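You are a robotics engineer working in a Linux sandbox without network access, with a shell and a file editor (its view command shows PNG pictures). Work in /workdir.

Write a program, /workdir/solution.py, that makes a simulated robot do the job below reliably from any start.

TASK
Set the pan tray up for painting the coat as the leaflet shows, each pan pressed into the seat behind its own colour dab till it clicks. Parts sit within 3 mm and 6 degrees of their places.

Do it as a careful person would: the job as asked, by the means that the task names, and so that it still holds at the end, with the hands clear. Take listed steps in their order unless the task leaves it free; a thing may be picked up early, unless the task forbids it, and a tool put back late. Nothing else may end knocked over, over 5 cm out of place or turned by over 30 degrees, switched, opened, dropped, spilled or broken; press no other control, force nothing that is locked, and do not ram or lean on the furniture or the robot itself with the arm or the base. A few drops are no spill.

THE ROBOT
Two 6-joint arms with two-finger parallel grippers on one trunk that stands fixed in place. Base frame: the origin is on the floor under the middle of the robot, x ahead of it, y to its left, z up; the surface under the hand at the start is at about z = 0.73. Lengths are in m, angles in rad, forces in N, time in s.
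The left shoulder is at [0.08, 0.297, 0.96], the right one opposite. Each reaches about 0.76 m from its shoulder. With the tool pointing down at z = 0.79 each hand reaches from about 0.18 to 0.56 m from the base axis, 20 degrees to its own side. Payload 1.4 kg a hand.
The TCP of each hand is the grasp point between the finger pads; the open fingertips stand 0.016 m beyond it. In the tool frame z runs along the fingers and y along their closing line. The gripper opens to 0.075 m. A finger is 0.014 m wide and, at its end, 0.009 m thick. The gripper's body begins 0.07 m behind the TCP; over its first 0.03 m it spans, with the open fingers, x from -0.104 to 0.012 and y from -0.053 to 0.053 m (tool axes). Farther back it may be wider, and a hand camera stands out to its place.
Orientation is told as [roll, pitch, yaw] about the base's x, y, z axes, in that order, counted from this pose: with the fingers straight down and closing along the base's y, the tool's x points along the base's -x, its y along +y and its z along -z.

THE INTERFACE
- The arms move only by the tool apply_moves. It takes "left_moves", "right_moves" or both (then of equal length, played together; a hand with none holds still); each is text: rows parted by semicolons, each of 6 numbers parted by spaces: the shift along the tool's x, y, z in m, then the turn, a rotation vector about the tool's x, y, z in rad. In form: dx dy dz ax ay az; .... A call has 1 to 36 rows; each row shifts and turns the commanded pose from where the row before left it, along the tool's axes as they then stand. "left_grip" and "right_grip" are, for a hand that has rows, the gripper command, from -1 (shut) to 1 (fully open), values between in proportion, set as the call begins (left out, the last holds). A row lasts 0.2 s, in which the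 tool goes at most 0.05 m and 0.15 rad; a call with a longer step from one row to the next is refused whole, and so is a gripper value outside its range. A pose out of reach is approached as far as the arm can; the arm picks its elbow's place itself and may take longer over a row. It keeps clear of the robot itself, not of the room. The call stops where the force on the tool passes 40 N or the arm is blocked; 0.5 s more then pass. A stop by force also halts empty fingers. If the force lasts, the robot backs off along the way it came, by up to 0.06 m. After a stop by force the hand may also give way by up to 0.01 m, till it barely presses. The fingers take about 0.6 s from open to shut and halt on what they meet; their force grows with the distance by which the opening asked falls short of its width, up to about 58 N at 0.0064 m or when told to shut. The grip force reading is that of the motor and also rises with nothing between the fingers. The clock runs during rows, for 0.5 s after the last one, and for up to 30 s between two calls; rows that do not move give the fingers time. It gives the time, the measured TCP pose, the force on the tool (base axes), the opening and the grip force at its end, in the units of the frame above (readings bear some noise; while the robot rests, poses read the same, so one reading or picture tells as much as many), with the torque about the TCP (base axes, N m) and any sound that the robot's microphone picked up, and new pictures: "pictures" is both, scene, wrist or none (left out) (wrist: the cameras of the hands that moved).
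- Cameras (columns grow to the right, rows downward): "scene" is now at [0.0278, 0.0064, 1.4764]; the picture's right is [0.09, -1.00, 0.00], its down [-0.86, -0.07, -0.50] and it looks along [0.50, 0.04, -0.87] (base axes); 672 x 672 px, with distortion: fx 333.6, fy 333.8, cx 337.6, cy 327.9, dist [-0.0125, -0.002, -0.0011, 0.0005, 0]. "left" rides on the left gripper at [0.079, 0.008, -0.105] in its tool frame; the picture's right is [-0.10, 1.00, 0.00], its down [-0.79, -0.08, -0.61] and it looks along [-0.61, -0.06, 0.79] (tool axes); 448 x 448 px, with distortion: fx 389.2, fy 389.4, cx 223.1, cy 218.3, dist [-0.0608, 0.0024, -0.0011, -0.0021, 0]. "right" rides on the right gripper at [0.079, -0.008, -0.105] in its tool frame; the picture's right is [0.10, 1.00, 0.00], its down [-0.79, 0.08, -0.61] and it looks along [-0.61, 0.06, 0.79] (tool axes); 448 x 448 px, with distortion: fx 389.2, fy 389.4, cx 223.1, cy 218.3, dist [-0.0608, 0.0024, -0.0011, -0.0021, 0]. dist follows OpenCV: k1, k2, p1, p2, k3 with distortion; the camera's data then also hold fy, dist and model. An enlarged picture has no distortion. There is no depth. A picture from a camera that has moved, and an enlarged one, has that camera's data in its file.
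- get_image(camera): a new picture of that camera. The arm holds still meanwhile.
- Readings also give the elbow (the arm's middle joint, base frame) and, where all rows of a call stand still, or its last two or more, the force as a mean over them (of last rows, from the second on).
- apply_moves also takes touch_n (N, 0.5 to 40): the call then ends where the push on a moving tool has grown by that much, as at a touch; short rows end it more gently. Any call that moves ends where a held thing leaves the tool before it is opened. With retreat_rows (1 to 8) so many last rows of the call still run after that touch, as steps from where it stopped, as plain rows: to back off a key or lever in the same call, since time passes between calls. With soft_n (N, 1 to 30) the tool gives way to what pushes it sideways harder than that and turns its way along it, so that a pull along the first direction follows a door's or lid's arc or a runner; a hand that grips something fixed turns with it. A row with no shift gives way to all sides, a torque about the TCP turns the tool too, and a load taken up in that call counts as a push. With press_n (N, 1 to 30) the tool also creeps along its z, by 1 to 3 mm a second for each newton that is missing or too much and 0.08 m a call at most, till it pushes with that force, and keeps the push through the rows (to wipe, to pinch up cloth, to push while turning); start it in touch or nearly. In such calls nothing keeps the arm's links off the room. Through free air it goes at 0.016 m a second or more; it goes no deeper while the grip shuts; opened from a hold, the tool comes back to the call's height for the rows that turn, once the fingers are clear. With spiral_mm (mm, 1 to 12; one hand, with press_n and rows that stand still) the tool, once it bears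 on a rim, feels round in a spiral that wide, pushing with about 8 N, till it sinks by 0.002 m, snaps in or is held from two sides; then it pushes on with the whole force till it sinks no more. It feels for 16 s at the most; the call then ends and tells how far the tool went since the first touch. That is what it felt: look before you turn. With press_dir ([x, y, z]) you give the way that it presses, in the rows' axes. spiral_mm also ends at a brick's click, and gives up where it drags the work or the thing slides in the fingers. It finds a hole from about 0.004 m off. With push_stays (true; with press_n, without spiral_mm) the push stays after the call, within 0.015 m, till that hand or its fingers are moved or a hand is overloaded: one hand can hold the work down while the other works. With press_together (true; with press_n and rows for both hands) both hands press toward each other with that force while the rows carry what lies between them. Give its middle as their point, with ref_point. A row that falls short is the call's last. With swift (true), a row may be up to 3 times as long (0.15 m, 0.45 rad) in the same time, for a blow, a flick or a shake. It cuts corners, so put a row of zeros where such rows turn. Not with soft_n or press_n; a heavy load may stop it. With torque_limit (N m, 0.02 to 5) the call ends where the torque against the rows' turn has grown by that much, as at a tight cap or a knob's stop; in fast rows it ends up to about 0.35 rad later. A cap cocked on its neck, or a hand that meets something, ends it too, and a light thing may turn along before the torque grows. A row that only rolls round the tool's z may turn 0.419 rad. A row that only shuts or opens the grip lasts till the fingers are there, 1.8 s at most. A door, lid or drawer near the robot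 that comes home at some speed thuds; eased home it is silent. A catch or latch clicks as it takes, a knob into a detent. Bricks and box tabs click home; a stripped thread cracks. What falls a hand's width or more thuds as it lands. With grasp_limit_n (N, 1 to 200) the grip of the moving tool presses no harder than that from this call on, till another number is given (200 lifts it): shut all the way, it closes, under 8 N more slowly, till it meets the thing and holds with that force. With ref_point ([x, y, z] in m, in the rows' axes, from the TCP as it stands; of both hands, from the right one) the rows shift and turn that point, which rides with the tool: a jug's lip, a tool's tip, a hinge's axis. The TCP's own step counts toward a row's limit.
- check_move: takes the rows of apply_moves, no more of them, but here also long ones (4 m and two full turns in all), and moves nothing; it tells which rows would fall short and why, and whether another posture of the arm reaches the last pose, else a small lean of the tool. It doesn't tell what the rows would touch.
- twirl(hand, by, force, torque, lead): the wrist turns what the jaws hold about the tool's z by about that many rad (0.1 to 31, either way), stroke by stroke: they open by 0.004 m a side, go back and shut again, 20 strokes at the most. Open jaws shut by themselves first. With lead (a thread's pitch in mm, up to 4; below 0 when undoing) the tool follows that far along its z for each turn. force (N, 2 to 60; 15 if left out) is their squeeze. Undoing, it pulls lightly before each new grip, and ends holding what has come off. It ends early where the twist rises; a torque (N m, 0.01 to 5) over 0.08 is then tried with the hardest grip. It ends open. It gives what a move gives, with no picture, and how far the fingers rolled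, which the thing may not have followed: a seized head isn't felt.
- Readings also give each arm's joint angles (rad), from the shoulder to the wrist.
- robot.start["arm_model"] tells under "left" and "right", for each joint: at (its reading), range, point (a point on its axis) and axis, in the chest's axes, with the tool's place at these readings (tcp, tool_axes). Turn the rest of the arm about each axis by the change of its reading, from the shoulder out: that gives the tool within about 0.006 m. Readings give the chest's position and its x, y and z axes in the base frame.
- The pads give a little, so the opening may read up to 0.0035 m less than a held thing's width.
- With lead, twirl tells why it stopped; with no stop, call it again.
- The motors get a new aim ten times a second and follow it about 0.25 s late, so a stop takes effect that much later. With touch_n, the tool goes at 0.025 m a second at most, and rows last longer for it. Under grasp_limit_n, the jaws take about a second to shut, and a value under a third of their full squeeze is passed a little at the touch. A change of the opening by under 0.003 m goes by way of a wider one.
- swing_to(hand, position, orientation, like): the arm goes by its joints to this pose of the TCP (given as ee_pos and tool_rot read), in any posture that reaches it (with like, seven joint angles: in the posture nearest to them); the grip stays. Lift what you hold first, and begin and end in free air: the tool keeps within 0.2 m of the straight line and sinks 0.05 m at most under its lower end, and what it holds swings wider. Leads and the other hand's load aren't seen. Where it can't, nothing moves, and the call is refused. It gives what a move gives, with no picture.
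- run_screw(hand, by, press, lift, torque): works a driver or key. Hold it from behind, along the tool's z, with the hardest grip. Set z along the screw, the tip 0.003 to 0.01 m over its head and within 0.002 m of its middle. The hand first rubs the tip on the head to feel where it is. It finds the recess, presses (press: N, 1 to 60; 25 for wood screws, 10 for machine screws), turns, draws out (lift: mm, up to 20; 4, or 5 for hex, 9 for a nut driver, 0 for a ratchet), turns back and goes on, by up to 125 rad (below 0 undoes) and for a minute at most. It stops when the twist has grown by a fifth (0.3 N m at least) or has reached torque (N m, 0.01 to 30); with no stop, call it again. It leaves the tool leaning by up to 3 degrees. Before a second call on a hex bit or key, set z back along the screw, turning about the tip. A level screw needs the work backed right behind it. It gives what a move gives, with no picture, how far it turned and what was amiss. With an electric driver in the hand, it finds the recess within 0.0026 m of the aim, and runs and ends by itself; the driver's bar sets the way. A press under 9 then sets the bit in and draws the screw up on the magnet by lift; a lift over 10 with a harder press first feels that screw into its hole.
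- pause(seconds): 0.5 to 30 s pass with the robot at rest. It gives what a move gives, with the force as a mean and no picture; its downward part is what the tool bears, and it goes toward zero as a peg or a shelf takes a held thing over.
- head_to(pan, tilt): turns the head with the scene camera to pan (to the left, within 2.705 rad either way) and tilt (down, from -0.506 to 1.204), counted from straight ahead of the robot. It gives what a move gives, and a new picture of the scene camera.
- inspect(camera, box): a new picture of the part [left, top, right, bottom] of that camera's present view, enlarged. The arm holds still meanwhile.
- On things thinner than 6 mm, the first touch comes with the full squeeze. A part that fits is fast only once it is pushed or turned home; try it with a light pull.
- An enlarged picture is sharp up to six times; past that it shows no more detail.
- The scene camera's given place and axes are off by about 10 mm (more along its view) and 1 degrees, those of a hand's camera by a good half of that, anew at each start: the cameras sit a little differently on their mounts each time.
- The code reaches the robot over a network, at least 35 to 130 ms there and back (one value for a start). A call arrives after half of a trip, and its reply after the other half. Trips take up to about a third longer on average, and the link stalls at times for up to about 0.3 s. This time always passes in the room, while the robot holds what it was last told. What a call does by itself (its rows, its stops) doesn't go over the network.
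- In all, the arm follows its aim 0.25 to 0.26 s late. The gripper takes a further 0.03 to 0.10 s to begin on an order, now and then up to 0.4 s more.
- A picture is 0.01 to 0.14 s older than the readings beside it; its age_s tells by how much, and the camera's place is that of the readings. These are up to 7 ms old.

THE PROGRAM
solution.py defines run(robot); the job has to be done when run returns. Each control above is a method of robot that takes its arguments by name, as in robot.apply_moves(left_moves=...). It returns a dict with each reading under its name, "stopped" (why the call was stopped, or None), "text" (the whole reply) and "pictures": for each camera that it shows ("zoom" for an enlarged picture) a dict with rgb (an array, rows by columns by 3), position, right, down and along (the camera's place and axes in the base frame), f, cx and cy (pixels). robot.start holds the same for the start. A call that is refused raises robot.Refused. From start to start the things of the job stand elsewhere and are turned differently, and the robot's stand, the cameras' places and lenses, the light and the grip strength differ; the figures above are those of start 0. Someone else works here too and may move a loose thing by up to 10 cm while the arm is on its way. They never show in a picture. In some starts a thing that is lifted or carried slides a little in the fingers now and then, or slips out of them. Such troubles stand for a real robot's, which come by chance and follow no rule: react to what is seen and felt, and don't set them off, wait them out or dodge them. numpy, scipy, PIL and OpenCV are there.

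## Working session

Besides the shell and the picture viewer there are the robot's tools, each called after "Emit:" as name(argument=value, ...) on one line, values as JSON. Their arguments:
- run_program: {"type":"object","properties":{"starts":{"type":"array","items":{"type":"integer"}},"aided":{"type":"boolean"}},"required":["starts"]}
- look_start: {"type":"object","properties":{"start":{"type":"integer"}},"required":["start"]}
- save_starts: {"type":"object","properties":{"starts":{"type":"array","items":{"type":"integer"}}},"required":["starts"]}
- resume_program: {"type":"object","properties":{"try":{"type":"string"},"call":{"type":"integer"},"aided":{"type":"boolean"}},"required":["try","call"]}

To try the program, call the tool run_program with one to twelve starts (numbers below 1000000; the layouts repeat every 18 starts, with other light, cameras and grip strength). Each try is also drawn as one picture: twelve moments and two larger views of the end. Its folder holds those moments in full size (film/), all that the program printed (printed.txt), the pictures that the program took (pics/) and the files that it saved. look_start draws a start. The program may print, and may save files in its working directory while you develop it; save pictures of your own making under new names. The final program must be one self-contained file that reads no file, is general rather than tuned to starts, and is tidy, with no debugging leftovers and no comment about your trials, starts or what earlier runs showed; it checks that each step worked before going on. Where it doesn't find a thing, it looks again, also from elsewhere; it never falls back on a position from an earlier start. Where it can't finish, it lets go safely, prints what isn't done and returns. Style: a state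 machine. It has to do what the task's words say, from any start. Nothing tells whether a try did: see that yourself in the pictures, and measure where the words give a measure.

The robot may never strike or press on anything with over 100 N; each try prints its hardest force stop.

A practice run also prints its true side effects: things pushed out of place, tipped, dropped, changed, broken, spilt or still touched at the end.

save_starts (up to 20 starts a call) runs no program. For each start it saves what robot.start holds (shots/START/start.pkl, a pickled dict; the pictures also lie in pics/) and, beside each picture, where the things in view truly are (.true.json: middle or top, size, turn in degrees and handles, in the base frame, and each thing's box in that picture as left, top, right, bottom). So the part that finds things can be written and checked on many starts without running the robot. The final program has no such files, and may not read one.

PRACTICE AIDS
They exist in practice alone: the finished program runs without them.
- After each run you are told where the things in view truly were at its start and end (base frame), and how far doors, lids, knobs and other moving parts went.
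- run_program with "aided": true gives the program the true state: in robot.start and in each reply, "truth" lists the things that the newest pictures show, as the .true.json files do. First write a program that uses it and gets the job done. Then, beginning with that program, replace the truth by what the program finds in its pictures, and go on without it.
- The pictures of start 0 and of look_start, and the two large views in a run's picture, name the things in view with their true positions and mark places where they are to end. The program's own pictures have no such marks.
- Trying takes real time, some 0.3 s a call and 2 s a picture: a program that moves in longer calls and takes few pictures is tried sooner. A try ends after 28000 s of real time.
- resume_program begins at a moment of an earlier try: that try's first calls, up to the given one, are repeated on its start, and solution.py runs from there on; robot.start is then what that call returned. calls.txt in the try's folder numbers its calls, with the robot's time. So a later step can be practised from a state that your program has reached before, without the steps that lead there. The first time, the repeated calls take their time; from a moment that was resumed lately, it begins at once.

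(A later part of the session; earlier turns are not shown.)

```bash
cd /workdir; cat src/p3*.py
```

```text
# ------------------------------------------------------------------------------------ vision

SURE = 0.55                                 # the share of a thing's edges that must show in a picture


class View:
    """A picture with its camera: pose in the world, lens, and the things that block its sight."""

    def __init__(self, picture, camera=None):
        self.rgb = picture["rgb"]
        self.smooth = cv2.GaussianBlur(self.rgb.astype(np.float32), (0, 0), 0.6)
        self.size = np.array(self.rgb.shape[1::-1])
        self.focal = np.array([picture["f"], picture.get("fy", picture["f"])])
        self.centre = np.array([picture["cx"], picture["cy"]])
        self.lens = picture.get("dist", np.zeros(5))
        u, _, v = np.linalg.svd(np.c_[picture["right"], picture["down"], picture["along"]])
        self.told = pose(1000 * np.array(picture["position"]), u @ v)
        self.camera = self.told if camera is None else camera
        self.blocks = []                    # (pose in the camera's frame, shape)
        self.strokes = None
        self.covered = np.zeros(self.size[::-1] // 2, np.uint8)     # where things have been found, at half size
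        self.open = np.ones(self.size[::-1] // 2, np.float32)       # and where they may still be
        self.grey = np.full(3, 98.0)

    def hide(self, things):
        """Tells which things, as (pose, shape), may block the sight from now on."""
        self.blocks = [(inv(self.camera) @ T, shape) for T, shape in things]

    def project(self, points):
        local = (points - self.camera[:3, 3]) @ self.camera[:3, :3]
        flat = local[..., :2] / np.maximum(local[..., 2:], 10)
        if self.lens.any():
            k1, k2, p1, p2, k3 = self.lens
            r = np.minimum((flat * flat).sum(-1, keepdims=True), 2.5)
            flat = flat * (1 + r * (k1 + r * (k2 + r * k3)) + 2 * flat @ [[p2], [p1]]) + r * (p2, p1)
        return flat * self.focal + self.centre

    def box_round(self, point, half):
        middle = self.project(point).clip(half, self.size - half)
        return [int(edge) for edge in np.r_[middle - half, middle + half]]

    def slopes(self, points):
        """Pixels per mm that points move in the picture along each world axis."""
        axes = self.camera[:3, :3].T
        local = ((points - self.camera[:3, 3]) @ axes.T)[..., None]
        depth = np.maximum(local[..., 2:, :], 10)
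        return self.focal[:, None] * (axes[:2] - local[..., :2, :] / depth * axes[2]) / depth

    def shows(self, points, border=4):
        """Which world points lie in the picture and are not behind a known thing."""
        pixels = self.project(points)
        clear = ((pixels >= border) & (pixels < self.size - 1 - border)).all(1)
        for T, shape in self.blocks:
            back = inv(self.camera @ T)
            clear[clear] = ~hidden(apply(back, points[clear]), inv(T)[:3, 3], shape.solids, 1.0)
        return clear

    def outline(self, shape, T, whole=False):
        """The edges of a shape that show: own-frame points, pixels and normals in the picture."""
        eye = (inv(T) @ self.camera)[:3, 3]
        points, tangents = shape.seen_from(eye)
        if not whole:
            clear = self.shows(apply(T, points))
            points, tangents = points[clear], tangents[clear]
        pixels = self.project(apply(T, points))
        along = self.project(apply(T, points + 0.1 * tangents)) - pixels
        normals = along[:, ::-1] * (-1, 1) / (norm(along, axis=1)[:, None] + 1e-12)
        # An edge that runs away from the eye keeps fewer of its points.
        broadside = norm(np.cross(tangents, eye - points), axis=1) / norm(eye - points, axis=1)
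        kept = np.diff(np.cumsum(np.minimum(1.2 * broadside, 1)).astype(int), prepend=0) > 0
        return points[kept], pixels[kept], normals[kept]

    def share(self, shape, T):
        """How much of a shape's outline the picture shows."""
        return self.shows(apply(T, self.outline(shape, T, whole=True)[0])).mean()

    def sample(self, pixels, image=None):
        pixels = np.asarray(pixels, np.float32)
        return cv2.remap(self.smooth if image is None else image, pixels[..., 0], pixels[..., 1],
                         cv2.INTER_CUBIC, borderMode=cv2.BORDER_REPLICATE)

    def colour(self, points):
        return np.median(self.sample(self.project(points)[None])[0], axis=0)

    def tones(self, colours):
        """Lightness and chroma against the mat's colour, which cancels the light."""
        ratio = np.log(np.maximum(colours, 4) / self.grey)
        return np.concatenate([ratio.mean(-1, keepdims=True), ratio - ratio.mean(-1, keepdims=True)], -1)

    def erase(self, shape, T):
        """Takes a thing that is accounted for out of the search for others."""
        pixels = np.round(self.outline(shape, T)[1] / 2 - 0.25).astype(np.int32)
        if len(pixels) and len(shape.skin):
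            for image, value in [(self.covered, 1)] + [(strokes, -0.05) for strokes in self.stroke_maps()]:
                cv2.fillConvexPoly(image, cv2.convexHull(pixels), value)
        for strokes, pixel in itertools.product(self.stroke_maps(), pixels):
            cv2.circle(strokes, pixel, 1, 0, -1)

    def erase_unchanged(self, earlier):
        """Keeps the search to what differs from an earlier picture, or lay under a loose thing then."""
        now, then = (view.tones(halved(view.smooth)) for view in (self, earlier))
        changed = (cv2.blur(norm(now - then, axis=2), (3, 3)) > 0.12) | earlier.covered
        self.open = cv2.dilate(changed, np.ones((5, 5))).astype(np.float32)
        self.strokes = [np.minimum(strokes, strokes * self.open) for strokes in self.stroke_maps()]

    def edges_near(self, pixels, normals, reach):
        """For each pixel, how far along its normal the likeliest edge lies, and how sure it is."""
        steps = np.arange(-reach - 1, reach + 1.01, 0.5)
        across = pixels[:, None] + normals[:, None] * steps[:, None]
        along = normals[:, None, ::-1] * (-1, 1)
        profile = sum(self.sample(across + k * along) for k in (-2, -1, 0, 1, 2)) / 5
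        rise = norm(profile[:, 2:] - profile[:, :-2], axis=2) / np.sqrt(3)
        before, peak, after = rise[:, :-2], rise[:, 1:-1], rise[:, 2:]
        merit = np.sqrt(peak) * np.exp(-0.5 * (steps[2:-2] / (0.6 * reach)) ** 2)
        merit *= (peak >= before) & (peak > after) & (peak > 1.5)
        best = np.arange(len(pixels)), merit.argmax(1)
        bend = np.minimum(before[best] - 2 * peak[best] + after[best], -1e-6)
        offset = steps[2:-2][best[1]] + np.clip((before[best] - after[best]) / bend / 4, -.5, .5)
        plain = np.clip(0.06 * profile[:, 2:-2][best].mean(1), 2.5, 6)      # edges in the dark are fainter
        return offset, (merit[best] > 0) * np.minimum(peak[best] / plain, 1)

    def stroke_maps(self):
        """How much each spot looks like an edge, at half size, for eight directions of the normal."""
        if self.strokes is None:
            dx, dy = (cv2.Sobel(self.smooth, cv2.CV_32F, *d) / 8 for d in ((1, 0), (0, 1)))
            xx, xy, yy = (dx * dx).mean(2), (dx * dy).mean(2), (dy * dy).mean(2)
            total = xx + yy + 1e-3
            self.strokes = []
            for angle in np.arange(8) * np.pi / 8:
                cos, sin = float(np.cos(angle)), float(np.sin(angle))
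                share = (xx * cos ** 2 + 2 * xy * cos * sin + yy * sin ** 2) / total
                stroke = halved(total / (total + 16) * share * share * share)
                near, wide = (cv2.GaussianBlur(stroke, (0, 0), blur) for blur in (0.6, 4))
                self.strokes.append(near - 0.7 * wide)
        return self.strokes


def halved(image):
    return cv2.resize(image, None, fx=0.5, fy=0.5, interpolation=cv2.INTER_AREA)


def directions(normals):
    """Which of the eight stroke maps suits each normal."""
    return np.round(np.arctan2(normals[:, 1], normals[:, 0]) * 8 / np.pi).astype(int) % 8


def window_mean(maps, pixels, reach):
    """The mean, over pixels and their half-size maps, of the square windows round them."""
    total = np.zeros((2 * reach + 1, 2 * reach + 1), np.float32)
    for image, (u, v) in zip(maps, (np.round(pixels / 2 - 0.25).astype(int) - reach).tolist()):
        piece = image[max(v, 0):max(v + 2 * reach + 1, 0), max(u, 0):max(u + 2 * reach + 1, 0)]
        top, left = max(-v, 0), max(-u, 0)
        total[top:top + piece.shape[0], left:left + piece.shape[1]] += piece
    return total / max(len(pixels), 1)


def slide(view, shape, T, reach, depth=1.0, tint=None, count=1):
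    """Slides a shape's outline over the picture by up to reach mm: the best (merit, pose) pairs.

    depth weighs a change of height against a level shift; tint is a map of the shape's colour.
    """
    points, pixels, normals = view.outline(shape, T, whole=tint is not None)
    if len(pixels) < 12:
        return []
    every = slice(None, None, len(pixels) // (200 if tint is None else 70) + 1)
    middle = norm(pixels - pixels.mean(0), axis=1).argmin()
    anchor = apply(T, points[[middle]])[0]
    scale = norm(view.slopes(anchor)) / 2.8
    radius = int(reach * scale) + 1
    merit = window_mean([view.stroke_maps()[way] for way in directions(normals[every])], pixels[every], radius)
    if tint is not None:
        spots = view.project(apply(T, shape.skin))
        merit += 0.25 * window_mean([tint] * len(spots), spots, radius)
    found = []
    for _ in range(count):
        _, best, _, at = cv2.minMaxLoc(merit)
        cv2.circle(merit, at, int(8 * scale), -1, -1)
        point, target = anchor.copy(), pixels[middle] + 2 * (np.array(at) - radius)
        for _ in range(2):
            slopes = view.slopes(point)
            loose = (slopes * (1, 1, depth ** 2 + 1e-4)).T
            point += loose @ np.linalg.solve(slopes @ loose, target - view.project(point))
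        found.append((best, pose(point - anchor, np.eye(3)) @ T))
    return found


def fit(views, shape, T, spread, prior=None, reaches=(5, 4, 3, 2, 1.5, 1.5), frame=np.eye(3)):
    """Draws a shape's edges onto those in the pictures, held to a prior pose by its spread.

    Gives the pose, the share of its edges that the pictures bear out, and the pose's spread.
    """
    prior = T if prior is None else prior
    axes = np.kron(np.eye(2), frame) / spread
    stiffness = axes @ axes.T
    for reach in reaches:
        pairs = []
        for view in views:
            points, pixels, normals = view.outline(shape, T)
            if len(points):
                offset, sure = view.edges_near(pixels, normals, reach)
                pairs.append((view, points, pixels + normals * offset[:, None], normals, sure))
        if sum(len(pair[1]) for pair in pairs) < 12:
            return T, 0.0, np.array(spread, float)
        sure = np.concatenate([pair[4] for pair in pairs])
        for _ in range(3):
            rows, misses = [], []
            for view, points, targets, normals, _ in pairs:
                world = apply(T, points)
                pull = np.einsum("pi,pij->pj", normals, view.slopes(world))
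                rows.append(np.c_[pull, np.radians(np.cross(world - T[:3, 3], pull))])
                misses.append(((targets - view.project(world)) * normals).sum(1))
            rows, misses = np.concatenate(rows), np.concatenate(misses)
            weights = sure / (1 + (misses / (0.4 * reach)) ** 2) ** 2
            knowledge = rows.T @ (rows * weights[:, None]) + stiffness
            T = moved(T, np.linalg.solve(knowledge, rows.T @ (weights * misses)
                                         + stiffness @ gap(T, prior)))
    support = np.mean(sure / (1 + (misses / 1.0) ** 4))
    return T, support, np.sqrt(np.diag(inv(knowledge)))


def swarm_search(view, shape, T, spread, frame):
    """A few poses round T whose edges lie on those of the picture: a swarm of poses closes in on them."""
    points, _, normals = view.outline(shape, T)
    if len(points) < 12:
        return []
    every = slice(None, None, len(points) // 100 + 1)
    points, ways = points[every], directions(normals[every])
    middle = apply(T, points.mean(0)[None])[0]
    random = np.random.default_rng(0)
    swarm = np.zeros((1, 6))
    for count, scatter, blur, kept in ((4000, 1.0, 2.0, 80), (25, 0.3, 1.2, 50), (25, 0.12, 0.6, 30), (25, 0.05, 0.3, 150)):
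        swarm = (swarm[:, None] + scatter * random.standard_normal((len(swarm), count, 6))).reshape(-1, 6)
        steps = (swarm * spread).reshape(-1, 2, 3) @ frame.T
        poses = np.tile(np.eye(4), (len(swarm), 1, 1))
        poses[:, :3, :3] = Rotation.from_rotvec(steps[:, 1], degrees=True).as_matrix()
        poses[:, :3, 3] = middle + steps[:, 0] - poses[:, :3, :3] @ middle
        poses = poses @ T
        maps = np.array([cv2.GaussianBlur(strokes, (0, 0), blur) for strokes in view.stroke_maps()])
        cells = (view.project(apply(poses, points)) / 2 + 0.25).clip(0, view.size / 2 - 1).astype(int)
        merit = maps[ways, cells[..., 1], cells[..., 0]].mean(1)
        best = np.argsort(0.004 * merit.max() * (swarm ** 2).sum(1) - merit)[:kept]
        swarm, poses = swarm[best], poses[best]
    found = []
    for T in poses:
        if len(found) < 3 and all(norm(gap(T, other)) > 2 for other in found):
            found.append(T)
    return found


def locate(view, shape, prior, spread, frame=np.eye(3), enough=0.88):
    """Like fit, for a shape that may lie some way off. The spread counts along the axes of frame."""
    def likelihood(result):
        return result[1] - 0.006 * norm(gap(prior, result[0]) @ np.kron(np.eye(2), frame) / spread) ** 2

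    best = fit([view], shape, prior, spread, frame=frame)
    for centre, share in ((prior, 1.0), (None, 0.3)):
        if best[1] < enough:
            starts = swarm_search(view, shape, best[0] if centre is None else centre, share * np.array(spread), frame)
            best = max([best] + [fit([view], shape, T, spread, prior, frame=frame) for T in starts], key=likelihood)
    return best


def unlike(tones, tone):
    """How far tones lie from a thing's own, in units of what light and gloss can do to it."""
    chroma = norm(tones[..., 1:] - tone[1:], axis=-1) / (0.06 + 0.25 * norm(tone[1:]))
    return np.hypot(chroma, (tones[..., 0] - tone[0]) / 0.5)
```

```bash
cd /workdir; cat src/p4*.py
```

```text
# ------------------------------------------------------------------------------- the work place

TIPS = np.array([pose()] + [pose(turn=axis * angle) for axis in circle((0, 0, 0), 1, 12) for angle in range(4, 33, 4)])


class Part:
    """A loose thing: how it looks, where it lies (T, None while unknown) and where it belongs."""

    def __init__(self, name, shape, tone, seat, depth):
        self.name, self.shape, self.tone = name, shape, np.array(tone)
        self.look = BLANK_PAN if shape is PAN and unlike(self.tone, np.array(WHITE)) < 1.5 else shape
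        self.seat = seat                    # its place in the tray's frame
        self.goal = None                    # and in the world
        self.depth = depth                  # how far it sinks past the rim of its seat
        self.bulk = shape.bulk() * ((1, 0, 1) if shape is BRUSH else 1)
        self.T = None
        self.home = False
        self.clicked = self.fast = False    # a pan: whether it has clicked in, and no catch has let go since
        self.jarred = False                 # whether a catch has let go with the hand close by
        self.crooked = 0                    # how far it looked turned from its goal
        self.tries = self.relays = 0
        self.failed = []                    # (arm, tool pose) of the holds that did not work
        self.sought = []                    # the places where a hand's camera did not find it
        self.post = None                    # (arm, tool pose) from which it was seen in its seat

    def off_goal(self, T):
        """The least shift and turn that take a pose of the part to its goal."""
        return gap(T, likest(self.shape, self.goal, T))

    def sits(self, T, leeway=1):
        """Whether a pose of the part is that in its seat, as near as a camera tells."""
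        off = self.off_goal(T) / leeway
        across = 1.4 if self.shape is BRUSH and self.tries < 3 else 1.8     # nothing holds a brush endwise
        return norm(off[:2]) < across and abs(off[2]) < 2.8 and norm(off[3:]) < 3.8


def likest(shape, T, other):
    """Among the poses that look the same as T, the one turned least from another."""
    if shape.round or shape is BRUSH:
        turn = (inv(T) @ other)[:3, :3]
        a, b = (0, 1) if shape.round else (1, 2)
        return T @ spin(shape.axis, np.degrees(np.arctan2(turn[b, a] - turn[a, b], turn[a, a] + turn[b, b])))
    return max((T @ same for same in shape.same), key=lambda S: np.sum(S[:3, :3] * other[:3, :3]))


def levelled(shape, T):
    """The nearest pose in which a shape lies flat."""
    if shape is BRUSH:
        return pose(T[:3, 3], Z * np.degrees(np.arctan2(T[1, 0], T[0, 0])))
    up = T[2, :3]
    if shape.round:
        flat = Z * np.sign(up[2]) if abs(up[2]) > 0.7 else up * (1, 1, 0)
    else:
        flat = np.where(abs(up) == abs(up).max(), up, 0)
    turn = Rotation.align_vectors([Z], [T[:3, :3] @ flat / norm(flat)])[0]
    return pose(T[:3, 3], turn.as_matrix() @ T[:3, :3])


def attitudes(shape, tumbled):
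    """The turns in which a search tries a shape."""
    if shape is BRUSH:
        return [] if tumbled else [spin(Z, yaw) for yaw in range(2, 362, 4)]
    if shape.round and not tumbled:
        return [pose()] + [spin(Z, yaw) @ spin(X, 20) for yaw in range(0, 360, 45)]
    return [spin(Z, yaw) @ stance for stance in (shape.stances[1:] if tumbled else shape.stances[:1])
            for yaw in range(0, 360 if abs(stance[2, 2]) < 0.5 else 1 if shape.round else 180, 15)]


class World:
    """The tray, the leaflet and the parts, as the cameras have found them."""

    def __init__(self, tray, leaflet, dabs):
        self.mat, self.tray, self.leaflet = tray, None, leaflet

        def part(name, shape, tone, place, floor, depth, yaw=0):
            return Part(name, shape, tone, pose((*place, floor + shape.half[2]), Z * yaw), depth)

        self.parts = [part(f"pan {k % 5 + 1} of the {('back', 'front')[k // 5]} row", PAN, dab, seat, PLATE, 3.5)
                      for k, (seat, dab) in enumerate(zip(SEATS, dabs))]
        self.parts += [part(f"{name} dipper", DIPPER, STEEL, ring, PLATE, 4.7)
                       for name, ring in zip(("back", "front"), RINGS)]
        self.rest = part("brush rest", REST, BLACK, SLOT, PLATE, 5.6)
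        self.parts += [part("mixing dish", DISH, TEAL, RINGS[2], PLATE, 4.7), self.rest]
        self.parts += [part(f"{name} brush", BRUSH, tone, (SLOT[0] + side * NOTCH, BRUSH_MIDDLE),
                            PLATE + NOTCH_FLOOR, 5, 90)
                       for name, tone, side in (("blue", BLUE, 1), ("yellow", YELLOW, -1))]
        self.put_tray(tray)

    def put_tray(self, tray):
        """Notes where the tray is, with the seats and what sits in them."""
        self.tray = tray
        for part in self.parts:
            part.goal = tray @ part.seat
            if part.home:
                part.T = part.goal

    def floor(self, points):
        """The height of the table, the mat or the tray under some points."""
        heights = np.full(len(points), -MAT_THICKNESS)
        for frame, blocks in ((self.mat, ON_MAT), (self.tray, ON_TRAY)):
            x, y, _ = apply(inv(frame), points).T
            for middle_x, middle_y, half_x, half_y, top in blocks:
                heights[(abs(x - middle_x) <= half_x) & (abs(y - middle_y) <= half_y) & (heights < top)] = top
        return MAT_TOP + heights

    def obstacles(self, but=None):
        """All that a hand must keep clear of, as (pose, half size, whether round); table and mat come first."""
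        found = [(frame @ pose((x, y, top - 50)), (half_x, half_y, 50), False)
                 for frame, blocks in ((self.mat, ON_MAT + POSTS), (self.tray, ON_TRAY))
                 for x, y, half_x, half_y, top in blocks]
        found += [(part.T, part.shape.half, part.shape.round)
                  for part in self.parts if part is not but and part.T is not None]
        found += [(self.leaflet @ pose((30, 0, 150)), (35, 215, 160), False),
                  (self.leaflet @ spin(Y, -LEAFLET_SLANT) @ pose((100, 0, 75)), (35, 215, 75), False),  # its stand
                  (self.mat @ pose((430, 740, 200)), (300, 300, 600), False),       # the shelf
                  (pose((0, 0, 825)), (ROBOT_FRONT, 430, 17), False)]
        return found + [(pose((60, y, 930)), (62, 62, 90), True) for y in (-300, 300)]

    def misfit(self, view, part, T):
        """How little the colour seen at a pose is that of the part."""
        spots = apply(T, part.shape.skin)
        spots = spots[view.shows(spots)]
        if len(spots) < 3:
            return 1.0
        tone, eye = view.tones(view.colour(spots)), view.camera[:3, 3] - T[:3, 3]
        if part.shape is PAN and eye @ T[:3, 2] < 0.13 * norm(eye):         # its paint does not show
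            return 0.7 + unlike(tone, np.array(WHITE) - (0.3, 0, 0, 0)) / 2
        return unlike(tone, part.tone)

    def rise(self, part, T, footprint=1.0):
        """How far a pose, or each of a stack, must go up for the part to just touch what is under it."""
        under, points = apply(T, footprint * part.bulk), apply(T, part.bulk)
        return (self.floor(under.reshape(-1, 3)).reshape(under.shape[:-1]) - points[..., 2]).max(-1)

    def uneven(self, part, T):
        """Whether a part at this pose lies on or near a step, where it may be tipped."""
        return np.ptp(self.floor(apply(T, 1.2 * part.bulk))) > 0

    def on_tray(self, T):
        return (abs((inv(self.tray) @ T)[:2, 3]) < TRAY.half[:2] + 10).all()

    def laid(self, part, T):
        """A pose put down on what is under it, and levelled unless it is plainly tipped."""
        flat = levelled(part.shape, T)
        T = flat if part.shape is BRUSH or norm(gap(T, flat)[3:]) < 6 else T
        return raised(T, self.rise(part, T, 0.85))

    def settle(self, view, part, T, thorough):
        """Fits a pose near T in which the part lies level or tipped over an edge: (pose, support)."""
        results = []
        for tipping in (False, True):
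            S, sight = T, T[:3, 3] - view.camera[:3, 3]
            for reaches in ((4, 3, 2), (2, 1.5)):
                S = levelled(part.shape, S)
                if tipping:
                    tips = pose(S[:3, 3]) @ TIPS @ pose(turn=S[:3, :3])
                    S = tips[self.rise(part, tips).argmin()]
                footprint = 1 if tipping or part.shape is BRUSH else 0.2
                for _ in range(3):
                    S = pose(0.8 * sight * self.rise(part, S, footprint) / sight[2]) @ S
                lean = 3 if tipping else 0.3
                spread = (4, 4, 0.7, lean, lean, 8)
                S, support, _ = fit([view], part.shape, S, spread, reaches=reaches)
            if thorough:
                S, support, _ = locate(view, part.shape, S, spread)
            results.append((S, support - 0.03 * max(self.rise(part, S, 0.75) - 2, 0)))
            if part.shape is BRUSH or support < 0.3 or not self.uneven(part, S):
                break
        return max(results, key=lambda result: result[1])

    def sightings(self, view, parts, tumbled):
        """Places in a picture where one of these parts, all of one shape, may lie."""
        shape = parts[0].shape
        tones = [part.tone for part in parts] + ([np.array(WHITE)] if tumbled and shape is PAN else [])
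        seen = view.tones(halved(view.smooth))
        tint = np.max([np.exp(-unlike(seen, tone) ** 2 / 2) for tone in tones], axis=0).astype(np.float32) * view.open
        tinted = cv2.erode(tint, np.ones((2, 2))) > 0.5
        turns = [raised(turn, -apply(turn, parts[0].bulk)[:, 2].min()) for turn in attitudes(shape, tumbled)]
        rough = []
        for x, y in itertools.product(range(-150, 400, 150), range(-680, 400, 150)):
            tile = self.mat @ pose((x, y, 0))
            pixels = view.project(apply(tile, corners((-70, -70, 0), (70, 70, 20))))
            (left, top), (right, bottom) = np.clip([pixels.min(0), pixels.max(0)], 0, view.size).astype(int) // 2
            if tinted[top:bottom, left:right].any():
                for turn in turns:
                    rough += slide(view, shape, tile @ turn, 90, 0, tint, 1 + len(parts) // 2)
        chosen = []
        for _, T in sorted(rough, key=lambda pair: -pair[0]):
            close = sum(norm(T[:3, 3] - other[:3, 3]) < 14 for other in chosen)
            if close < 3 and self.on_table(view, T):
                chosen.append(T)
                if len(chosen) == 3 * len(parts) + 8:
                    break

        def rated(T, thorough):
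            T, support = self.settle(view, parts[0], T, thorough)
            merit = slide(view, shape, T, 0, 0, tint)[0][0]
            unlikely = 0.1 * round(tilt(T) / 90)
            return (0.6 * support + 0.7 * merit) * min(1, view.share(shape, T) + 0.2) - unlikely, view, T

        found = [rated(slide(view, shape, T, 6, 0, tint)[0][1], False) for T in chosen]
        best = []
        for quality, _, T in sorted(found, key=lambda item: -item[0]):
            new = all(norm(gap(likest(shape, T, other), other)) > 10 for other in best)
            if new and quality > 0.45 and min(self.misfit(view, part, T) for part in parts) < 3:
                best.append(T)
        return found + [rated(T, True) for T in best[:len(parts) + 2]]

    def on_table(self, view, T):
        """Whether a pose is on the table, and what shows there is not a drawing on the leaflet."""
        x, y, _ = (inv(self.mat) @ T)[:3, 3]
        place, eye = (inv(self.leaflet) @ np.array([T, view.camera]))[:, :3, 3]
        return -230 < x < 480 and y < 440 and not hidden(place[None], eye, [SHEET], 8)[0]

    def follow_tray(self, views):
        """Finds the tray again, in case that it has been shifted."""
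        tries = [self.tray] + [T for yaw in range(-20, 21, 4) for _, T in slide(views[0], TRAY, self.tray @ spin(Z, yaw), 120, 0)]
        T, support, _ = max((fit(views, TRAY, T, (5, 5, 0.01, 0.01, 0.01, 3)) for T in tries), key=lambda result: result[1])
        if support > 0.5 and norm(gap(self.tray, T)) > 1.5:
            self.put_tray(pose((*T[:2, 3], MAT_TOP), Z * gap(pose(), T)[5]))

    def search(self, views):
        """Looks all over the pictures for the parts whose place is not known."""
        known = [(part.shape, part.T) for part in self.parts if part.T is not None]
        for view, thing in itertools.product(views, [(TRAY, self.tray), (MAT, self.mat), (STANDS, self.mat)] + known):
            view.erase(*thing)
        pans, dippers, others = self.parts[:10], self.parts[10:12], self.parts[12:]
        for group in [pans] + [[part] for part in others] + [dippers]:
            missing = [part for part in group if part.T is None]
            ways = (False, True) if any(part.tries for part in missing) else (False,) if missing else ()
            found = [item for view in views for tumbled in ways for item in self.sightings(view, missing, tumbled)]
            for enough in (0.72, 0.52):
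                self.assign(views, [part for part in missing if part.T is None], found, enough)

    def track(self, views, part):
        """Checks that a part is still at its last place. One that was in its seat is only doubted."""
        views = [view for view in views if view.shows(apply(part.T, part.bulk)).all()]
        for view in views:
            view.hide([(other.T, other.shape) for other in self.parts if other is not part and other.T is not None])
            look = part.look.sunk(part.depth) if part.home else part.look
            if part.home and part.shape.round:      # it may have been tipped in its ring
                T, support, _ = locate(view, look, part.T, (1.5, 1.5, 1.5, 6, 6, 3))
            else:
                T, support, _ = locate(view, look, part.T, (4, 4, 0.3, 1, 1, 3), enough=0.7)
            there = support > SURE and self.misfit(view, part, T) < 2.3
            view.hide([])
            if there and part.home:
                part.home = norm(part.off_goal(T)[:2]) < 2.5 and tilt(T) < 4.5
            elif there:
                part.T = T
            if there:
                return
        if views:
            part.T, part.home = part.T if part.post else None, False

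    def assign(self, views, parts, found, enough):
        """Gives each part the sighting that suits it best."""
        taken = [part.T for part in self.parts if part.T is not None]
        distinct = []
        for quality, view, T in sorted(found, key=lambda item: -item[0]):
            suits = [quality - 0.03 * self.misfit(view, part, T) ** 2
                     - 0.1 * sum(norm(T[:2, 3] - place) < 15 for place in part.sought) for part in parts]
            if max(suits, default=0) > enough and all(norm(T[:3, 3] - other[:3, 3]) > 15 for other in taken):
                taken.append(T)
                distinct.append((suits, T))
        worth = np.array([suits for suits, _ in distinct]).reshape(len(distinct), len(parts)) - enough
        for row, column in zip(*linear_sum_assignment(np.maximum(worth, 0), maximize=True)):
            if worth[row, column] > 0:
                parts[column].T = distinct[row][1]
                for view in views:
                    view.erase(parts[column].shape, parts[column].T)


def find_tray(view):
    """The tray's rough pose from a picture of the whole table."""
    rough = [pair for x in (350, 500) for y in (-100, 50, 200) for yaw in (-8, -4, 0, 4, 8)
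             for pair in slide(view, TRAY_ON_MAT, pose((x, y, MAT_TOP), Z * yaw), 100, 0)]
    fits = [fit([view], TRAY_ON_MAT, T, (20, 20, 15, 1.5, 1.5, 4))
            for _, T in sorted(rough, key=lambda pair: -pair[0])[:5]]
    return max(fits, key=lambda result: result[1])[0]


def refine_tray(views, rough):
    """The tray's pose and its support, from enlarged pictures."""
    sight = rough[:3, 3] - views[0].camera[:3, 3]
    places = [rough[:3, 3] + sight * (MAT_TOP + height - rough[2, 3]) / sight[2] for height in range(-40, 41, 10)]
    starts = [pair for place in places for yaw in range(-8, 9, 2)
              for pair in slide(views[0], TRAY, pose(place, Z * yaw), 110, 0)]
    near = [locate(views[0], TRAY, T, (3, 3, 8, 1.2, 1.2, 1), enough=0.92)[0]
            for _, T in sorted(starts, key=lambda pair: -pair[0])[:5]]
    return max((fit(views, TRAY, T, (20, 20, 15, 1.5, 1.5, 2))[:2] for T in near), key=lambda result: result[1])


def take_light(view, tray):
    """Notes the mat's colour in a picture."""
    spots = apply(tray, np.array([(x, y, 0) for x in range(-165, 160, 15) for y in range(-340, 341, 20)
                                  if abs(x) > 110 or abs(y) > 145]))
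    spots = spots[view.shows(spots)]
    if len(spots) > 10:
        view.grey = view.colour(spots)


def find_mount(view, mount, opening):
    """The camera's pose in the tool frame, from the fingers in its picture, or None."""
    hand, tool = hand_shape(opening), view.camera @ inv(mount)
    starts = [T for depth in range(-24, 25, 3) for _, T in slide(view, hand, pose(depth * view.camera[:3, 2]) @ tool, 24)]
    T, support, _ = max((fit([view], hand, T, (5, 5, 5, 0.6, 0.6, 0.6), tool, (8, 6, 4, 3, 2, 1.5)) for T in starts),
                        key=lambda result: result[1])
    return inv(T) @ view.camera if support > 0.8 else None


def find_leaflet(views, tray):
    """The leaflet's pose. The lines printed on it look like the foot of one that stands farther back."""
    rough = [pair for view in views for yaw in np.arange(-14, 15, 1.0)
             for pair in slide(view, LEAFLET, tray @ pose((220, 0, -MAT_THICKNESS), Z * yaw)
                               @ spin(Y, LEAFLET_SLANT), 90, 0, count=2)]
    starts = [T for _, T in sorted(rough, key=lambda pair: -pair[0]) if (inv(tray) @ T)[0, 3] > 175][:12]
    fits = [fit(views, LEAFLET, T, (10, 10, 0.3, 0.3, 2, 3)) for T in starts]
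    return max(fits, key=lambda result: result[1] - 0.002 * max((inv(tray) @ result[0])[0, 3], 220))[0]


def read_dabs(view, tray):
    patch = np.array([(x - DAB_BEFORE_SEAT, y, PLATE) for x in (-1, 0, 1) for y in (-3, 0, 3, 6)])
    return [view.tones(view.colour(apply(tray, patch + (*seat, 0)))) for seat in SEATS]
```

```bash
cd /workdir; cat src/p5*.py src/p6*.py
```

```text
# ---------------------------------------------------------------------------------- the arms

SHOULDER, WRIST, LONGEST = np.array([60.0, 300, 960]), np.array([-44, 0, -166.3]), 508.0
CAMERA = np.array([79.0, 8, -105])
# A finger widens in steps: its place along the tool's z, how far back it reaches along x, and its thickness.
FINGER = [(16, -7, 9), (10, -9, 9), (4.3, -31.5, 10), (-3, -31.5, 10), (-10.7, -45, 17), (-18, -45, 18),
          (-25, -59, 20), (-40, -73, 24), (-55, -87, 29)]
DOWN = np.diag([-1.0, 1, -1])
OPEN = 75.0
STILL = "0 0 0 0 0 0"


class Trouble(Exception):
    """A step did not work."""


def posture(side, T):
    """For a tool pose, or a stack: the arm's swing, its wrist's place out and up, and the wrist's angles."""
    x, y, z = np.moveaxis(T[..., :3, :3], -2, 0)
    wrist = T[..., :3, 3] + T[..., :3, :3] @ WRIST - SHOULDER * (1, side, 1)
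    swing = np.arctan2(wrist[..., 1:2], wrist[..., :1])
    ahead, aside = np.cos(swing) * x + np.sin(swing) * y, np.cos(swing) * y - np.sin(swing) * x
    pitch = np.arctan2(ahead[..., 2:], z[..., 2:]) % (2 * np.pi)
    first = np.cos(pitch) * ahead - np.sin(pitch) * z
    return np.concatenate([swing, norm(wrist[..., :2], axis=-1, keepdims=True) - 20 - 74 * np.sin(pitch),
                           wrist[..., 2:] - 74 * np.cos(pitch), pitch, -np.arcsin(aside[..., 2:].clip(-1, 1)),
                           np.arctan2(-first[..., 1:2], first[..., :1])], -1)


def tools_in(side, postures):
    """The tool poses of a stack of postures."""
    swing, out, up, pitch, yaw, roll = postures.T
    radius = out + 20 + 74 * np.sin(pitch)
    T = np.tile(np.eye(4), (len(postures), 1, 1))
    T[:, :3, :3] = (Rotation.from_euler("ZYX", np.c_[swing, pitch, yaw])
                    * Rotation.from_rotvec(np.outer(roll, Z))).as_matrix()
    T[:, :3, 3] = (np.c_[radius * np.cos(swing), radius * np.sin(swing), up + 74 * np.cos(pitch)]
                   + SHOULDER * (1, side, 1) - T[:, :3, :3] @ WRIST)
    return T


def slack(postures):
    """How far postures are from the arm's nearest limit, in degrees or, for its stretch, in mm."""
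    swing, out, up, pitch, yaw, roll = np.moveaxis(postures, -1, 0)
    stretch = np.hypot(out, up)
    bend = np.arccos(((stretch ** 2 - 264 ** 2 - 252.2 ** 2) / (2 * 264 * 252.2)).clip(-1, 1))
    shoulder = np.arctan2(out, up) - np.arctan2(252.2 * np.sin(bend), 264 + 252.2 * np.cos(bend))
    elbow = bend + 0.24
    left = [1.9 - abs(swing), 1.5 + shoulder, 3.0 - elbow, 1.53 - abs(pitch - shoulder - elbow),
            1.53 - abs(yaw), 2.05 - abs(roll)]
    return np.minimum(np.degrees(np.min(left, axis=0)), LONGEST - stretch)


def hand_cloud(opening):
    """Points over the hand in the tool frame, each with the room that it asks for."""
    points = [(x, side * (opening / 2 + out), z, max(0, -z / 20)) for z, back, thick in FINGER for side in (1, -1)
              for out in (0, thick) for x in np.linspace(back, 7 if z > 10 else 8.5, int(3.5 - back / 12))]
    points += [(x, y, z, 9) for z, half in ((-72, 53), (-105, 70)) for y in np.linspace(-half, half, 7)
               for x in np.linspace(-102, 10, 6) if z > -100 or x in (-102, 10)]
    points += [(83, y, -110, 20) for y in (-8, 8)] + [(x, 0, -112, 22) for x in (30, 55)] + [(*WRIST, 50)]
    return np.array(points, float)


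def clearance(obstacles, poses, cloud, enough):
    """For each of a stack of poses, how far the cloud that it carries stays from the obstacles, up to enough."""
    points = (poses[:, :3, :3] @ cloud[:, :3].T + poses[:, :3, 3:]).transpose(1, 2, 0).astype(np.float32)
    low, high = points.min(2) - cloud[:, 3] - enough, points.max(2) + cloud[:, 3] + enough
    least = np.full(len(poses), float(enough))
    for T, half, is_round in obstacles:
        extent = abs(T[:3, :3]) @ half
        near = ((low.T < T[:3, 3] + extent) & (high.T > T[:3, 3] - extent)).all(1)
        if near.any():
            back = inv(T).astype(np.float32)
            local = abs(np.tensordot(back[:3, :3], points[:, near], 1) + back[:3, 3, None, None])
            if is_round:
                local[0], local[1] = np.hypot(local[0], local[1]), 0
            beyond = local - np.float32(half)[:, None, None]
            distance = np.sqrt((beyond.clip(0) ** 2).sum(0)) + beyond.max(0).clip(None, 0)
            least = np.minimum(least, (distance - cloud[near, 3:]).min(0))
    return least


class Arm:
    """One arm, with what its camera has taught about where the hand truly is."""

    def __init__(self, name, start, call):
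        self.name, self.call = name, call
        self.side = 1 if name == "left" else -1
        self.fixes = []                     # (posture, shift and turn from the read wrist to the true one)
        self.clarity = 0.87                 # the share of the tray's edges that its camera makes out as a rule
        self.opening = OPEN                 # as last ordered
        self.lead = np.zeros(6)             # how far small moves have put the command ahead of the tool
        self.note(start)
        told = inv(self.read) @ View(start["pictures"][name]).told
        self.mount = pose(CAMERA * (1, self.side, 1), told[:3, :3])
        self.rest = pose((220, 450 * self.side, 980), DOWN)

    def note(self, reply):
        turn = Rotation.from_euler("xyz", reply[self.name + "_tool_rot"]).as_matrix()
        self.read = pose(1000 * np.array(reply[self.name + "_ee_pos"]), turn @ DOWN)
        self.width = 1000 * reply[self.name + "_width"]
        self.reply = reply

    def apart(self, T):
        """How far the arm's posture at a pose, or at each of a stack, is from that of each fix."""
        here, known = (np.reshape(postures, (-1, 6)) / (1, 250, 250, 1, 1, 2)
                       for postures in (posture(self.side, T), [fix[0] for fix in self.fixes]))
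        return cdist(here, known).reshape(T.shape[:-2] + (len(known),))

    def error(self, T):
        if not self.fixes:
            return np.zeros(6)
        weights = 1 / (self.apart(T) ** 2 + 0.02 ** 2) ** 2
        return weights / weights.sum(-1, keepdims=True) @ [fix[1] for fix in self.fixes]

    @property
    def tool(self):
        return self.true_for(self.read)

    def true_for(self, reading):
        return moved(reading @ pose(WRIST), self.error(reading)) @ pose(-WRIST)

    def reading_for(self, T, rounds=3):
        reading = T
        for _ in range(rounds):
            reading = moved(T @ pose(WRIST), -self.error(reading)) @ pose(-WRIST)
        return reading

    def learn(self, tool):
        """Notes where the tool truly is now."""
        self.fixes = [fix for fix, apart in zip(self.fixes, self.apart(self.read)) if apart > 0.15]
        self.fixes.append((posture(self.side, self.read), gap(self.read @ pose(WRIST), tool @ pose(WRIST))))

    def leeway(self, tools):
        """How far true tool poses are from the arm's limits, and the camera from looking at the robot's plate."""
        tools = self.reading_for(tools, 1)
        return np.minimum(slack(posture(self.side, tools)), (tools @ self.mount)[..., 0, 3] - ROBOT_FRONT + 4)

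    def within_reach(self, T):
        """A tool pose, drawn in so far that the elbow stays bent: a straight arm misreads its force."""
        swing, out, up = posture(self.side, self.reading_for(T))[:3]
        excess = max(out - np.sqrt((LONGEST + 2) ** 2 - up ** 2), 0)
        return pose(-excess * np.array([np.cos(swing), np.sin(swing), 0])) @ T

    def order(self, rows, opening=None, **orders):
        orders[self.name + "_moves"] = ";".join(rows)
        if opening is not None:
            orders[self.name + "_grip"] = float(2 * min(opening / OPEN, 1) - 1)
            self.opening = opening
        self.note(self.call("apply_moves", **orders))
        return self.reply

    def rows_through(self, readings, stride):
        rows, here = [], self.read
        for there in readings:
            step = gap(pose(), inv(here) @ there)
            count = int(max(norm(step[:3]) / stride, norm(step[3:]) / 7)) + 1
            for k in range(count):
                shift = pose(turn=-step[3:] * k / count)[:3, :3] @ step[:3] / count
                rows.append(" ".join(f"{value:.6f}" for value in np.r_[shift / 1000, np.radians(step[3:] / count)]))
            here = there
        return rows

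    def follow(self, path, stride=35, opening=None):
        """Takes the tool through a list of true poses."""
        rows = self.rows_through([self.reading_for(self.within_reach(T)) for T in path], stride)
        self.lead = np.zeros(6)
        for first in range(0, len(rows), 35):
            if self.order(rows[first:first + 35] + [STILL], opening)["stopped"]:
                raise Trouble(f"the {self.name} arm was stopped: {self.reply['stopped']}")
            opening = None

    def nudge(self, by):
        """A small move. What the soft joints leave undone of it adds to the command's lead."""
        aim, lead = self.within_reach(moved(self.tool, by)), self.lead
        self.follow([aim], 10)
        self.lead = lead + gap(self.tool, aim)

    def relax(self, left):
        """Takes the command's lead back till so much is left, so that the hand bears on little."""
        lead = norm(self.lead[:3])
        if lead > left + 2:
            self.nudge((left / lead - 1) * self.lead)

    def lift(self, height):
        """Draws the hand straight up."""
        self.follow([moved(self.tool, np.r_[Z * height - self.lead[:3], -self.lead[3:]])], 8)

    def steer(self, T, across, upright):
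        """Takes the tool to a nearby pose, mends what the joints' friction leaves undone, and tells if it got there."""
        for step in range(14):
            miss = gap(self.tool, T)
            if norm(miss[:2]) < across and abs(miss[2]) < upright and norm(miss[3:]) < 1.2:
                return True
            if norm(self.lead[:3]) > 18:
                break
            self.nudge(miss * (0.55 if norm(miss[:3]) < 5 else 0.9))
            across, upright = across + 0.03 * step, upright + 0.03 * step
        return norm(gap(self.tool, T)[:3]) < 4

    def attain(self, T, across, upright):
        if not self.steer(T, across, upright):
            raise Trouble(f"the {self.name} hand does not get to its aim")

    def sink(self, T, lead, force):
        """Lowers the tool along the plumb line of a pose till something clicks or bears it."""
        for _ in range(30):
            bears = -self.lead[2] > lead or self.reply[self.name + "_contact_force"][2] > force
            if bears or "snap" in str(self.reply.get("heard")):
                return
            by = 0.55 * gap(self.tool, T)
            by[2] = -2.0 if self.lead[2] > -9 else -3.0
            self.nudge(by)

    def grip(self, opening):
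        self.order([STILL], opening)

    def route(self, goal, obstacles, cloud, margin):
        """The lowest way that keeps a cloud of points clear, to a pose at or above a goal."""
        start, aim = self.read, self.reading_for(goal)
        ends = posture(self.side, np.array([start, aim]))
        turn = np.degrees(abs(ends[1] - ends[0])[[0, 3, 4, 5]].max())
        part = np.linspace(0, 1, int(max(norm(gap(start, aim)[:3]) / 22, turn / 6)) + 2)
        slope = start[2, 3] + part * (aim[2, 3] - start[2, 3])
        best = None
        for lift, pull in itertools.product(range(0, 161, 8), (0, 60, -50, 130)):
            postures = np.linspace(*ends, len(part))
            postures[:, 1] -= pull * np.sin(np.pi * part)
            postures[:, 2] += np.maximum(slope, slope.min() + lift) - tools_in(self.side, postures)[:, 2, 3]
            postures[:, 1] = np.minimum(postures[:, 1], np.sqrt(LONGEST ** 2 - postures[:, 2] ** 2))
            path = np.array([self.true_for(T) for T in tools_in(self.side, postures)])
            room = min(clearance(obstacles, path, cloud, margin).min(), margin + 2 + 2 * slack(postures)[1:].min())
            if best is None or room > best[0] + 1:
                best = room, list(path)
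            if room >= margin:
                break
        room, path = best
        if room < 0:
            raise Trouble(f"the {self.name} arm has no free way")
        lower = np.array([raised(goal, height) for height in np.linspace(path[-1][2, 3] - goal[2, 3], 0, 20)])
        clear = np.cumprod(clearance(obstacles, lower, cloud, margin) >= room).sum()
        return path + list(lower[1:clear][-1:])

    def see(self):
        """The hand camera's picture. It comes with a row at rest, whose reply also tells of a late sound."""
        picture = self.order([STILL], pictures="wrist")["pictures"][self.name]
        return View(picture, self.tool @ self.mount)


# ---------------------------------------------------------------------------------- planning

PLAYS = (1.8, 2.8, 4, 6)                    # how far each finger may open to let go
PICK_PLAYS = np.array((7, 3.5, 2.2))        # and to get round a part
SEAT_WEIGHT, MAT_WEIGHT = 2.5, 0.5          # how much an awkward hand counts there
RELAY_COST = 4.0
PUSH_OPENING = 4.0
STRAINED = 9.0                              # a pick that costs more calls for the finer holds
# The part of a shape that the pads may bear on, and the axes along which they close, with a cost.
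PINCHES = {PAN: (PAN.half, [(Y, 0), (X, 0.5)]), REST: (REST.half, [(Y, 0), (X, 1.5)]),
           DIPPER: ((4, 19, 15), [(Y, 0)]), DISH: ((4, 26, 9), [(Y, 0)]), BRUSH: ((40, 5, 3), [(Y, 0)])}
# A wall's distance from the middle, its width between flat pads, and how the tool may lean along it.
WALLS = {DIPPER: (17.5, 3.5, (-15, 0, 15)), REST: (0, 8, range(-50, 51, 10))}
# The tool's pose on a part and the width between the pads: once shut, and as the fingers go round it.
HOLD = np.dtype([("pose", float, (4, 4)), ("width", float), ("entry", float, (4, 4)), ("gape", float),
                 ("cost", float), ("skew", float), ("start", float, (4, 4)), ("play", float)])


@functools.cache
def holds_of(shape, fine):
    """The ways to pinch a shape. A scant pinch costs more; skew is how far it lies beside the middle."""
    face, axes = PINCHES[shape]
    pad = np.array([(x, 0, z) for x in np.arange(-6.5, 7) for z in np.arange(-7.5, 16)])
    grid = ((range(0, 360, 5), range(-8, 9, 4), range(-16, 10, 2)) if fine
            else (range(0, 360, 10), [0], np.arange(-6, 10, 1.25)))
    found = []
    for (axis, extra), angle, aside, depth in itertools.product(axes, *grid):
        H = spin(Z, 90 * axis[0]) @ spin(Y, angle) @ pose((aside, 0, depth - 16))
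        touched = apply(H, pad)
        touched = touched[(abs(touched) <= face).all(1)]
        if len(touched) > 25:
            middle, width = touched.mean(0), 2 * shape.half @ axis
            cost = extra + 2 * np.log(250 / len(touched)) + norm(middle[:2]) / 8
            # The thin brush rest may be met at a slant: it swivels as the pads close.
            for slant in (0, 13, -13, 26, -26) if fine and shape is REST and axis is Y and H[2, 2] < 0 else [0]:
                entry = pose(middle, Z * slant) @ pose(-middle) @ H
                found.append((H, width, entry, width + 0.8 * abs(slant), cost + abs(slant) / 4, norm(middle[:2]), pose(), 0))
    return np.array(found + (tipping_holds(shape) if fine and shape in WALLS else []), HOLD)


def tipping_holds(shape):
    """Pinches on top of a wall that is met at a tilt, for a longer reach: the part tips as the pads close."""
    out, width, leans = WALLS[shape]
    found = []
    for yaw, lean, tip, depth in itertools.product((0, 180), leans, range(15, 56, 5), (15, 12, 9)):
        middle = np.array([0, out, shape.half[2] - depth / 2])
        H = pose(middle, Z * yaw) @ spin(Y, 180 + lean) @ pose((0, 0, depth / 2 - 16))
        entry = pose(middle, -X * tip) @ pose(-middle) @ H
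        found.append((H, width, entry, width + depth * tip // 60, 45 / depth + tip / 6, out, pose(), 0))
    return found


class Leg:
    """One carry of a part: with this arm and hold, from one pose of the part to another."""

    def __init__(self, cost, arm, pick, end, last):
        self.cost, self.arm, self.pick, self.end, self.last = cost, arm, pick, end, last
        self.hold, self.width, self.entry, self.start, self.play = pick[["pose", "width", "entry", "start", "play"]][0]
        self.opening = min(pick["gape"][0] + 2 * self.play, OPEN)


def efforts(arm, part, holds, T, obstacles, play, entering=False):
    """For each hold of a part at a pose: its cost, and the look-alike pose that suits it best."""
    poses, widths = (holds["entry"], holds["gape"]) if entering else (holds["pose"], holds["width"])
    alike = T @ np.array(part.shape.same)
    tools = alike[:, None] @ poses
    room = arm.leeway(tools).clip(-1)
    lean, eye = 180 - tilt(tools), tools[..., 2, :3] @ CAMERA
    cost = 10 * np.exp(-room / 6) + (lean / 25) ** 2 + ((90 - eye).clip(0) / 40) ** 2
    for tool in (tool for failed_arm, tool in part.failed if failed_arm is arm):
        near = norm(tools[..., :3, 3] - tool[:3, 3], axis=-1) < 25
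        cost += 3 * near * (np.sum(tools[..., :3, :3] * tool[:3, :3], axis=(-2, -1)) > 2.95)
    cost[(room < 0) | (lean > 62) | (cost > cost.min(0) + 4)] = np.inf
    for width in np.unique(widths):
        live = np.isfinite(cost) & (widths == width)
        if live.any():
            clear = clearance(obstacles, tools[live], hand_cloud(width + 2 * play), 7).clip(0)
            cost[live] += np.where(clear > 0.8, 4 * np.exp(-clear / 1.5), np.inf)
    return cost.min(0), alike[cost.argmin(0)]


def cheapest(holds, count):
    return holds[np.argsort(holds["cost"])[:count]]


def picks(arm, part, obstacles, fine):
    """The holds with the cost of taking a part up by them, its look-alike pose and each finger's play."""
    holds = holds_of(part.shape, fine).copy()
    costs, starts = map(np.array, zip(*(efforts(arm, part, holds, part.T, obstacles, play, True) for play in PICK_PLAYS)))
    costs += 14 / PICK_PLAYS[:, None] - 2
    choice = costs.argmin(0), np.arange(len(holds))
    holds["cost"] += costs[choice]
    holds["start"], holds["play"] = starts[choice], PICK_PLAYS[choice[0]]
    return cheapest(holds, 400)


def carrying(arm, part, holds, T, obstacles, last):
    """The cheapest carry to a pose by one of these holds."""
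    cost, ends = efforts(arm, part, holds, T, obstacles, PLAYS[0] if last else PICK_PLAYS[0])
    totals = holds["cost"] + (SEAT_WEIGHT * cost + (holds["skew"] / 5) ** 2 if last else MAT_WEIGHT * cost)
    k = totals.argmin()
    return Leg(totals[k], arm, holds[[k]], ends[k], last)


def landings(world, part, obstacles, stance):
    """Poses of a part at roomy places on the mat, handy for both arms."""
    spots = np.array([world.mat @ pose((x, y, 0)) for x in range(-150, 136, 15) for y in range(-320, 321, 20)])
    standing = [(T, np.add(half, Z * 40), is_round) for T, half, is_round in obstacles[2:]]
    room = clearance(standing, spots, np.array([[0, 0, 0, part.shape.half.max()]]), 30)
    merit = room - 0.06 * norm(spots[:, :2, 3] - (380, 0), axis=1)
    chosen = []
    for k in np.argsort(-merit):
        if room[k] > 6 and len(chosen) < 7 and all(norm(spots[k] - other) > 60 for other in chosen):
            chosen.append(spots[k])
    height = -apply(stance, part.bulk)[:, 2].min()
    yaws = range(0, 360 if stance[2, 2] < 0.5 or part.shape is BRUSH else 1 if part.shape.round else 180, 30)
    return [spot @ pose(Z * height, Z * yaw) @ stance for spot in chosen for yaw in yaws]


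def placing(arm, part, poses, obstacles, last):
    """The holds, with the cost of putting a part by them at the handiest of some poses."""
    holds = holds_of(part.shape, False).copy()
    weight, play = (SEAT_WEIGHT, PLAYS[0]) if last else (MAT_WEIGHT, PICK_PLAYS[0])
    holds["cost"] += weight * np.min([efforts(arm, part, holds, T, obstacles, play)[0] for T in poses], axis=0)
    return holds


def relays(part, taking, poses, onward, obstacles):
    """The carries to these poses on the mat, each charged with the best of the onward holds from there."""
    legs = []
    for T in poses:
        later = min((holds["cost"] + efforts(arm, part, holds, T, obstacles, PICK_PLAYS[0])[0]).min()
                    for arm, holds in onward.items())
        for arm, holds in taking.items():
            legs.append(carrying(arm, part, holds, T, obstacles, False))
            legs[-1].cost += RELAY_COST + 2 * part.relays + later
    return legs


def plan_leg(world, arms, part):
    """The best next carry: home if one hold serves well for that, else to a spot on the mat."""
    obstacles = world.obstacles(but=part)
    for fine in (False, True):
        taking = {arm: picks(arm, part, obstacles, fine) for arm in arms}
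        easiest = min(holds["cost"][0] for holds in taking.values())
        if easiest < STRAINED:
            break
    legs = [carrying(arm, part, holds, part.goal, obstacles, True) for arm, holds in taking.items()]
    seating = {arm: cheapest(placing(arm, part, [part.goal], obstacles, True), 100) for arm in arms}
    upright = landings(world, part, obstacles, pose())
    least = easiest + RELAY_COST + 2 * part.relays + min(holds["cost"][0] for holds in seating.values())
    if min(leg.cost for leg in legs) > least:
        legs += relays(part, taking, upright, seating, obstacles)
    if best_of(legs) is None and tilt(part.T) > 45 and upright:     # first onto its side, at a handy spot
        standing = {arm: placing(arm, part, upright, obstacles, False) for arm in arms}
        lying = [T for stance in part.shape.stances if abs(stance[2, 2]) < 0.5
                 for T in landings(world, part, obstacles, stance)]
        legs = relays(part, taking, lying, standing, obstacles)
    return best_of(legs)


def plan_put_down(world, part, leg, grip):
    """A carry that frees the hand of what it holds: to the mat, or else back to where it was."""
    obstacles, hold = world.obstacles(but=part), leg.pick.copy()
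    hold["pose"] = inv(grip)
    legs = [carrying(leg.arm, part, hold, T, obstacles, False) for T in landings(world, part, obstacles, pose())]
    return best_of(legs) or Leg(0, leg.arm, hold, leg.start, False)


def plan_push(world, arm, part):
    """A tool pose with the lowest spot of the shut fingertips on the middle of a seated pan."""
    pushes = np.zeros(22, HOLD)
    pushes["pose"] = [pose(Z * PAN.half[2], Z * yaw) @ spin(Y, 180 + lean) @ pose((7 * np.sign(lean), 0, -16))
                      for yaw in (0, 90) for lean in range(-50, 51, 10)]
    pushes["width"] = PUSH_OPENING
    leg = best_of([carrying(arm, part, pushes, part.goal, world.obstacles(but=part), True)])
    if leg is None:
        raise Trouble("the fingertips cannot get at it")
    return leg.end @ leg.hold


def best_of(legs):
    return min((leg for leg in legs if np.isfinite(leg.cost)), key=lambda leg: leg.cost, default=None)
```

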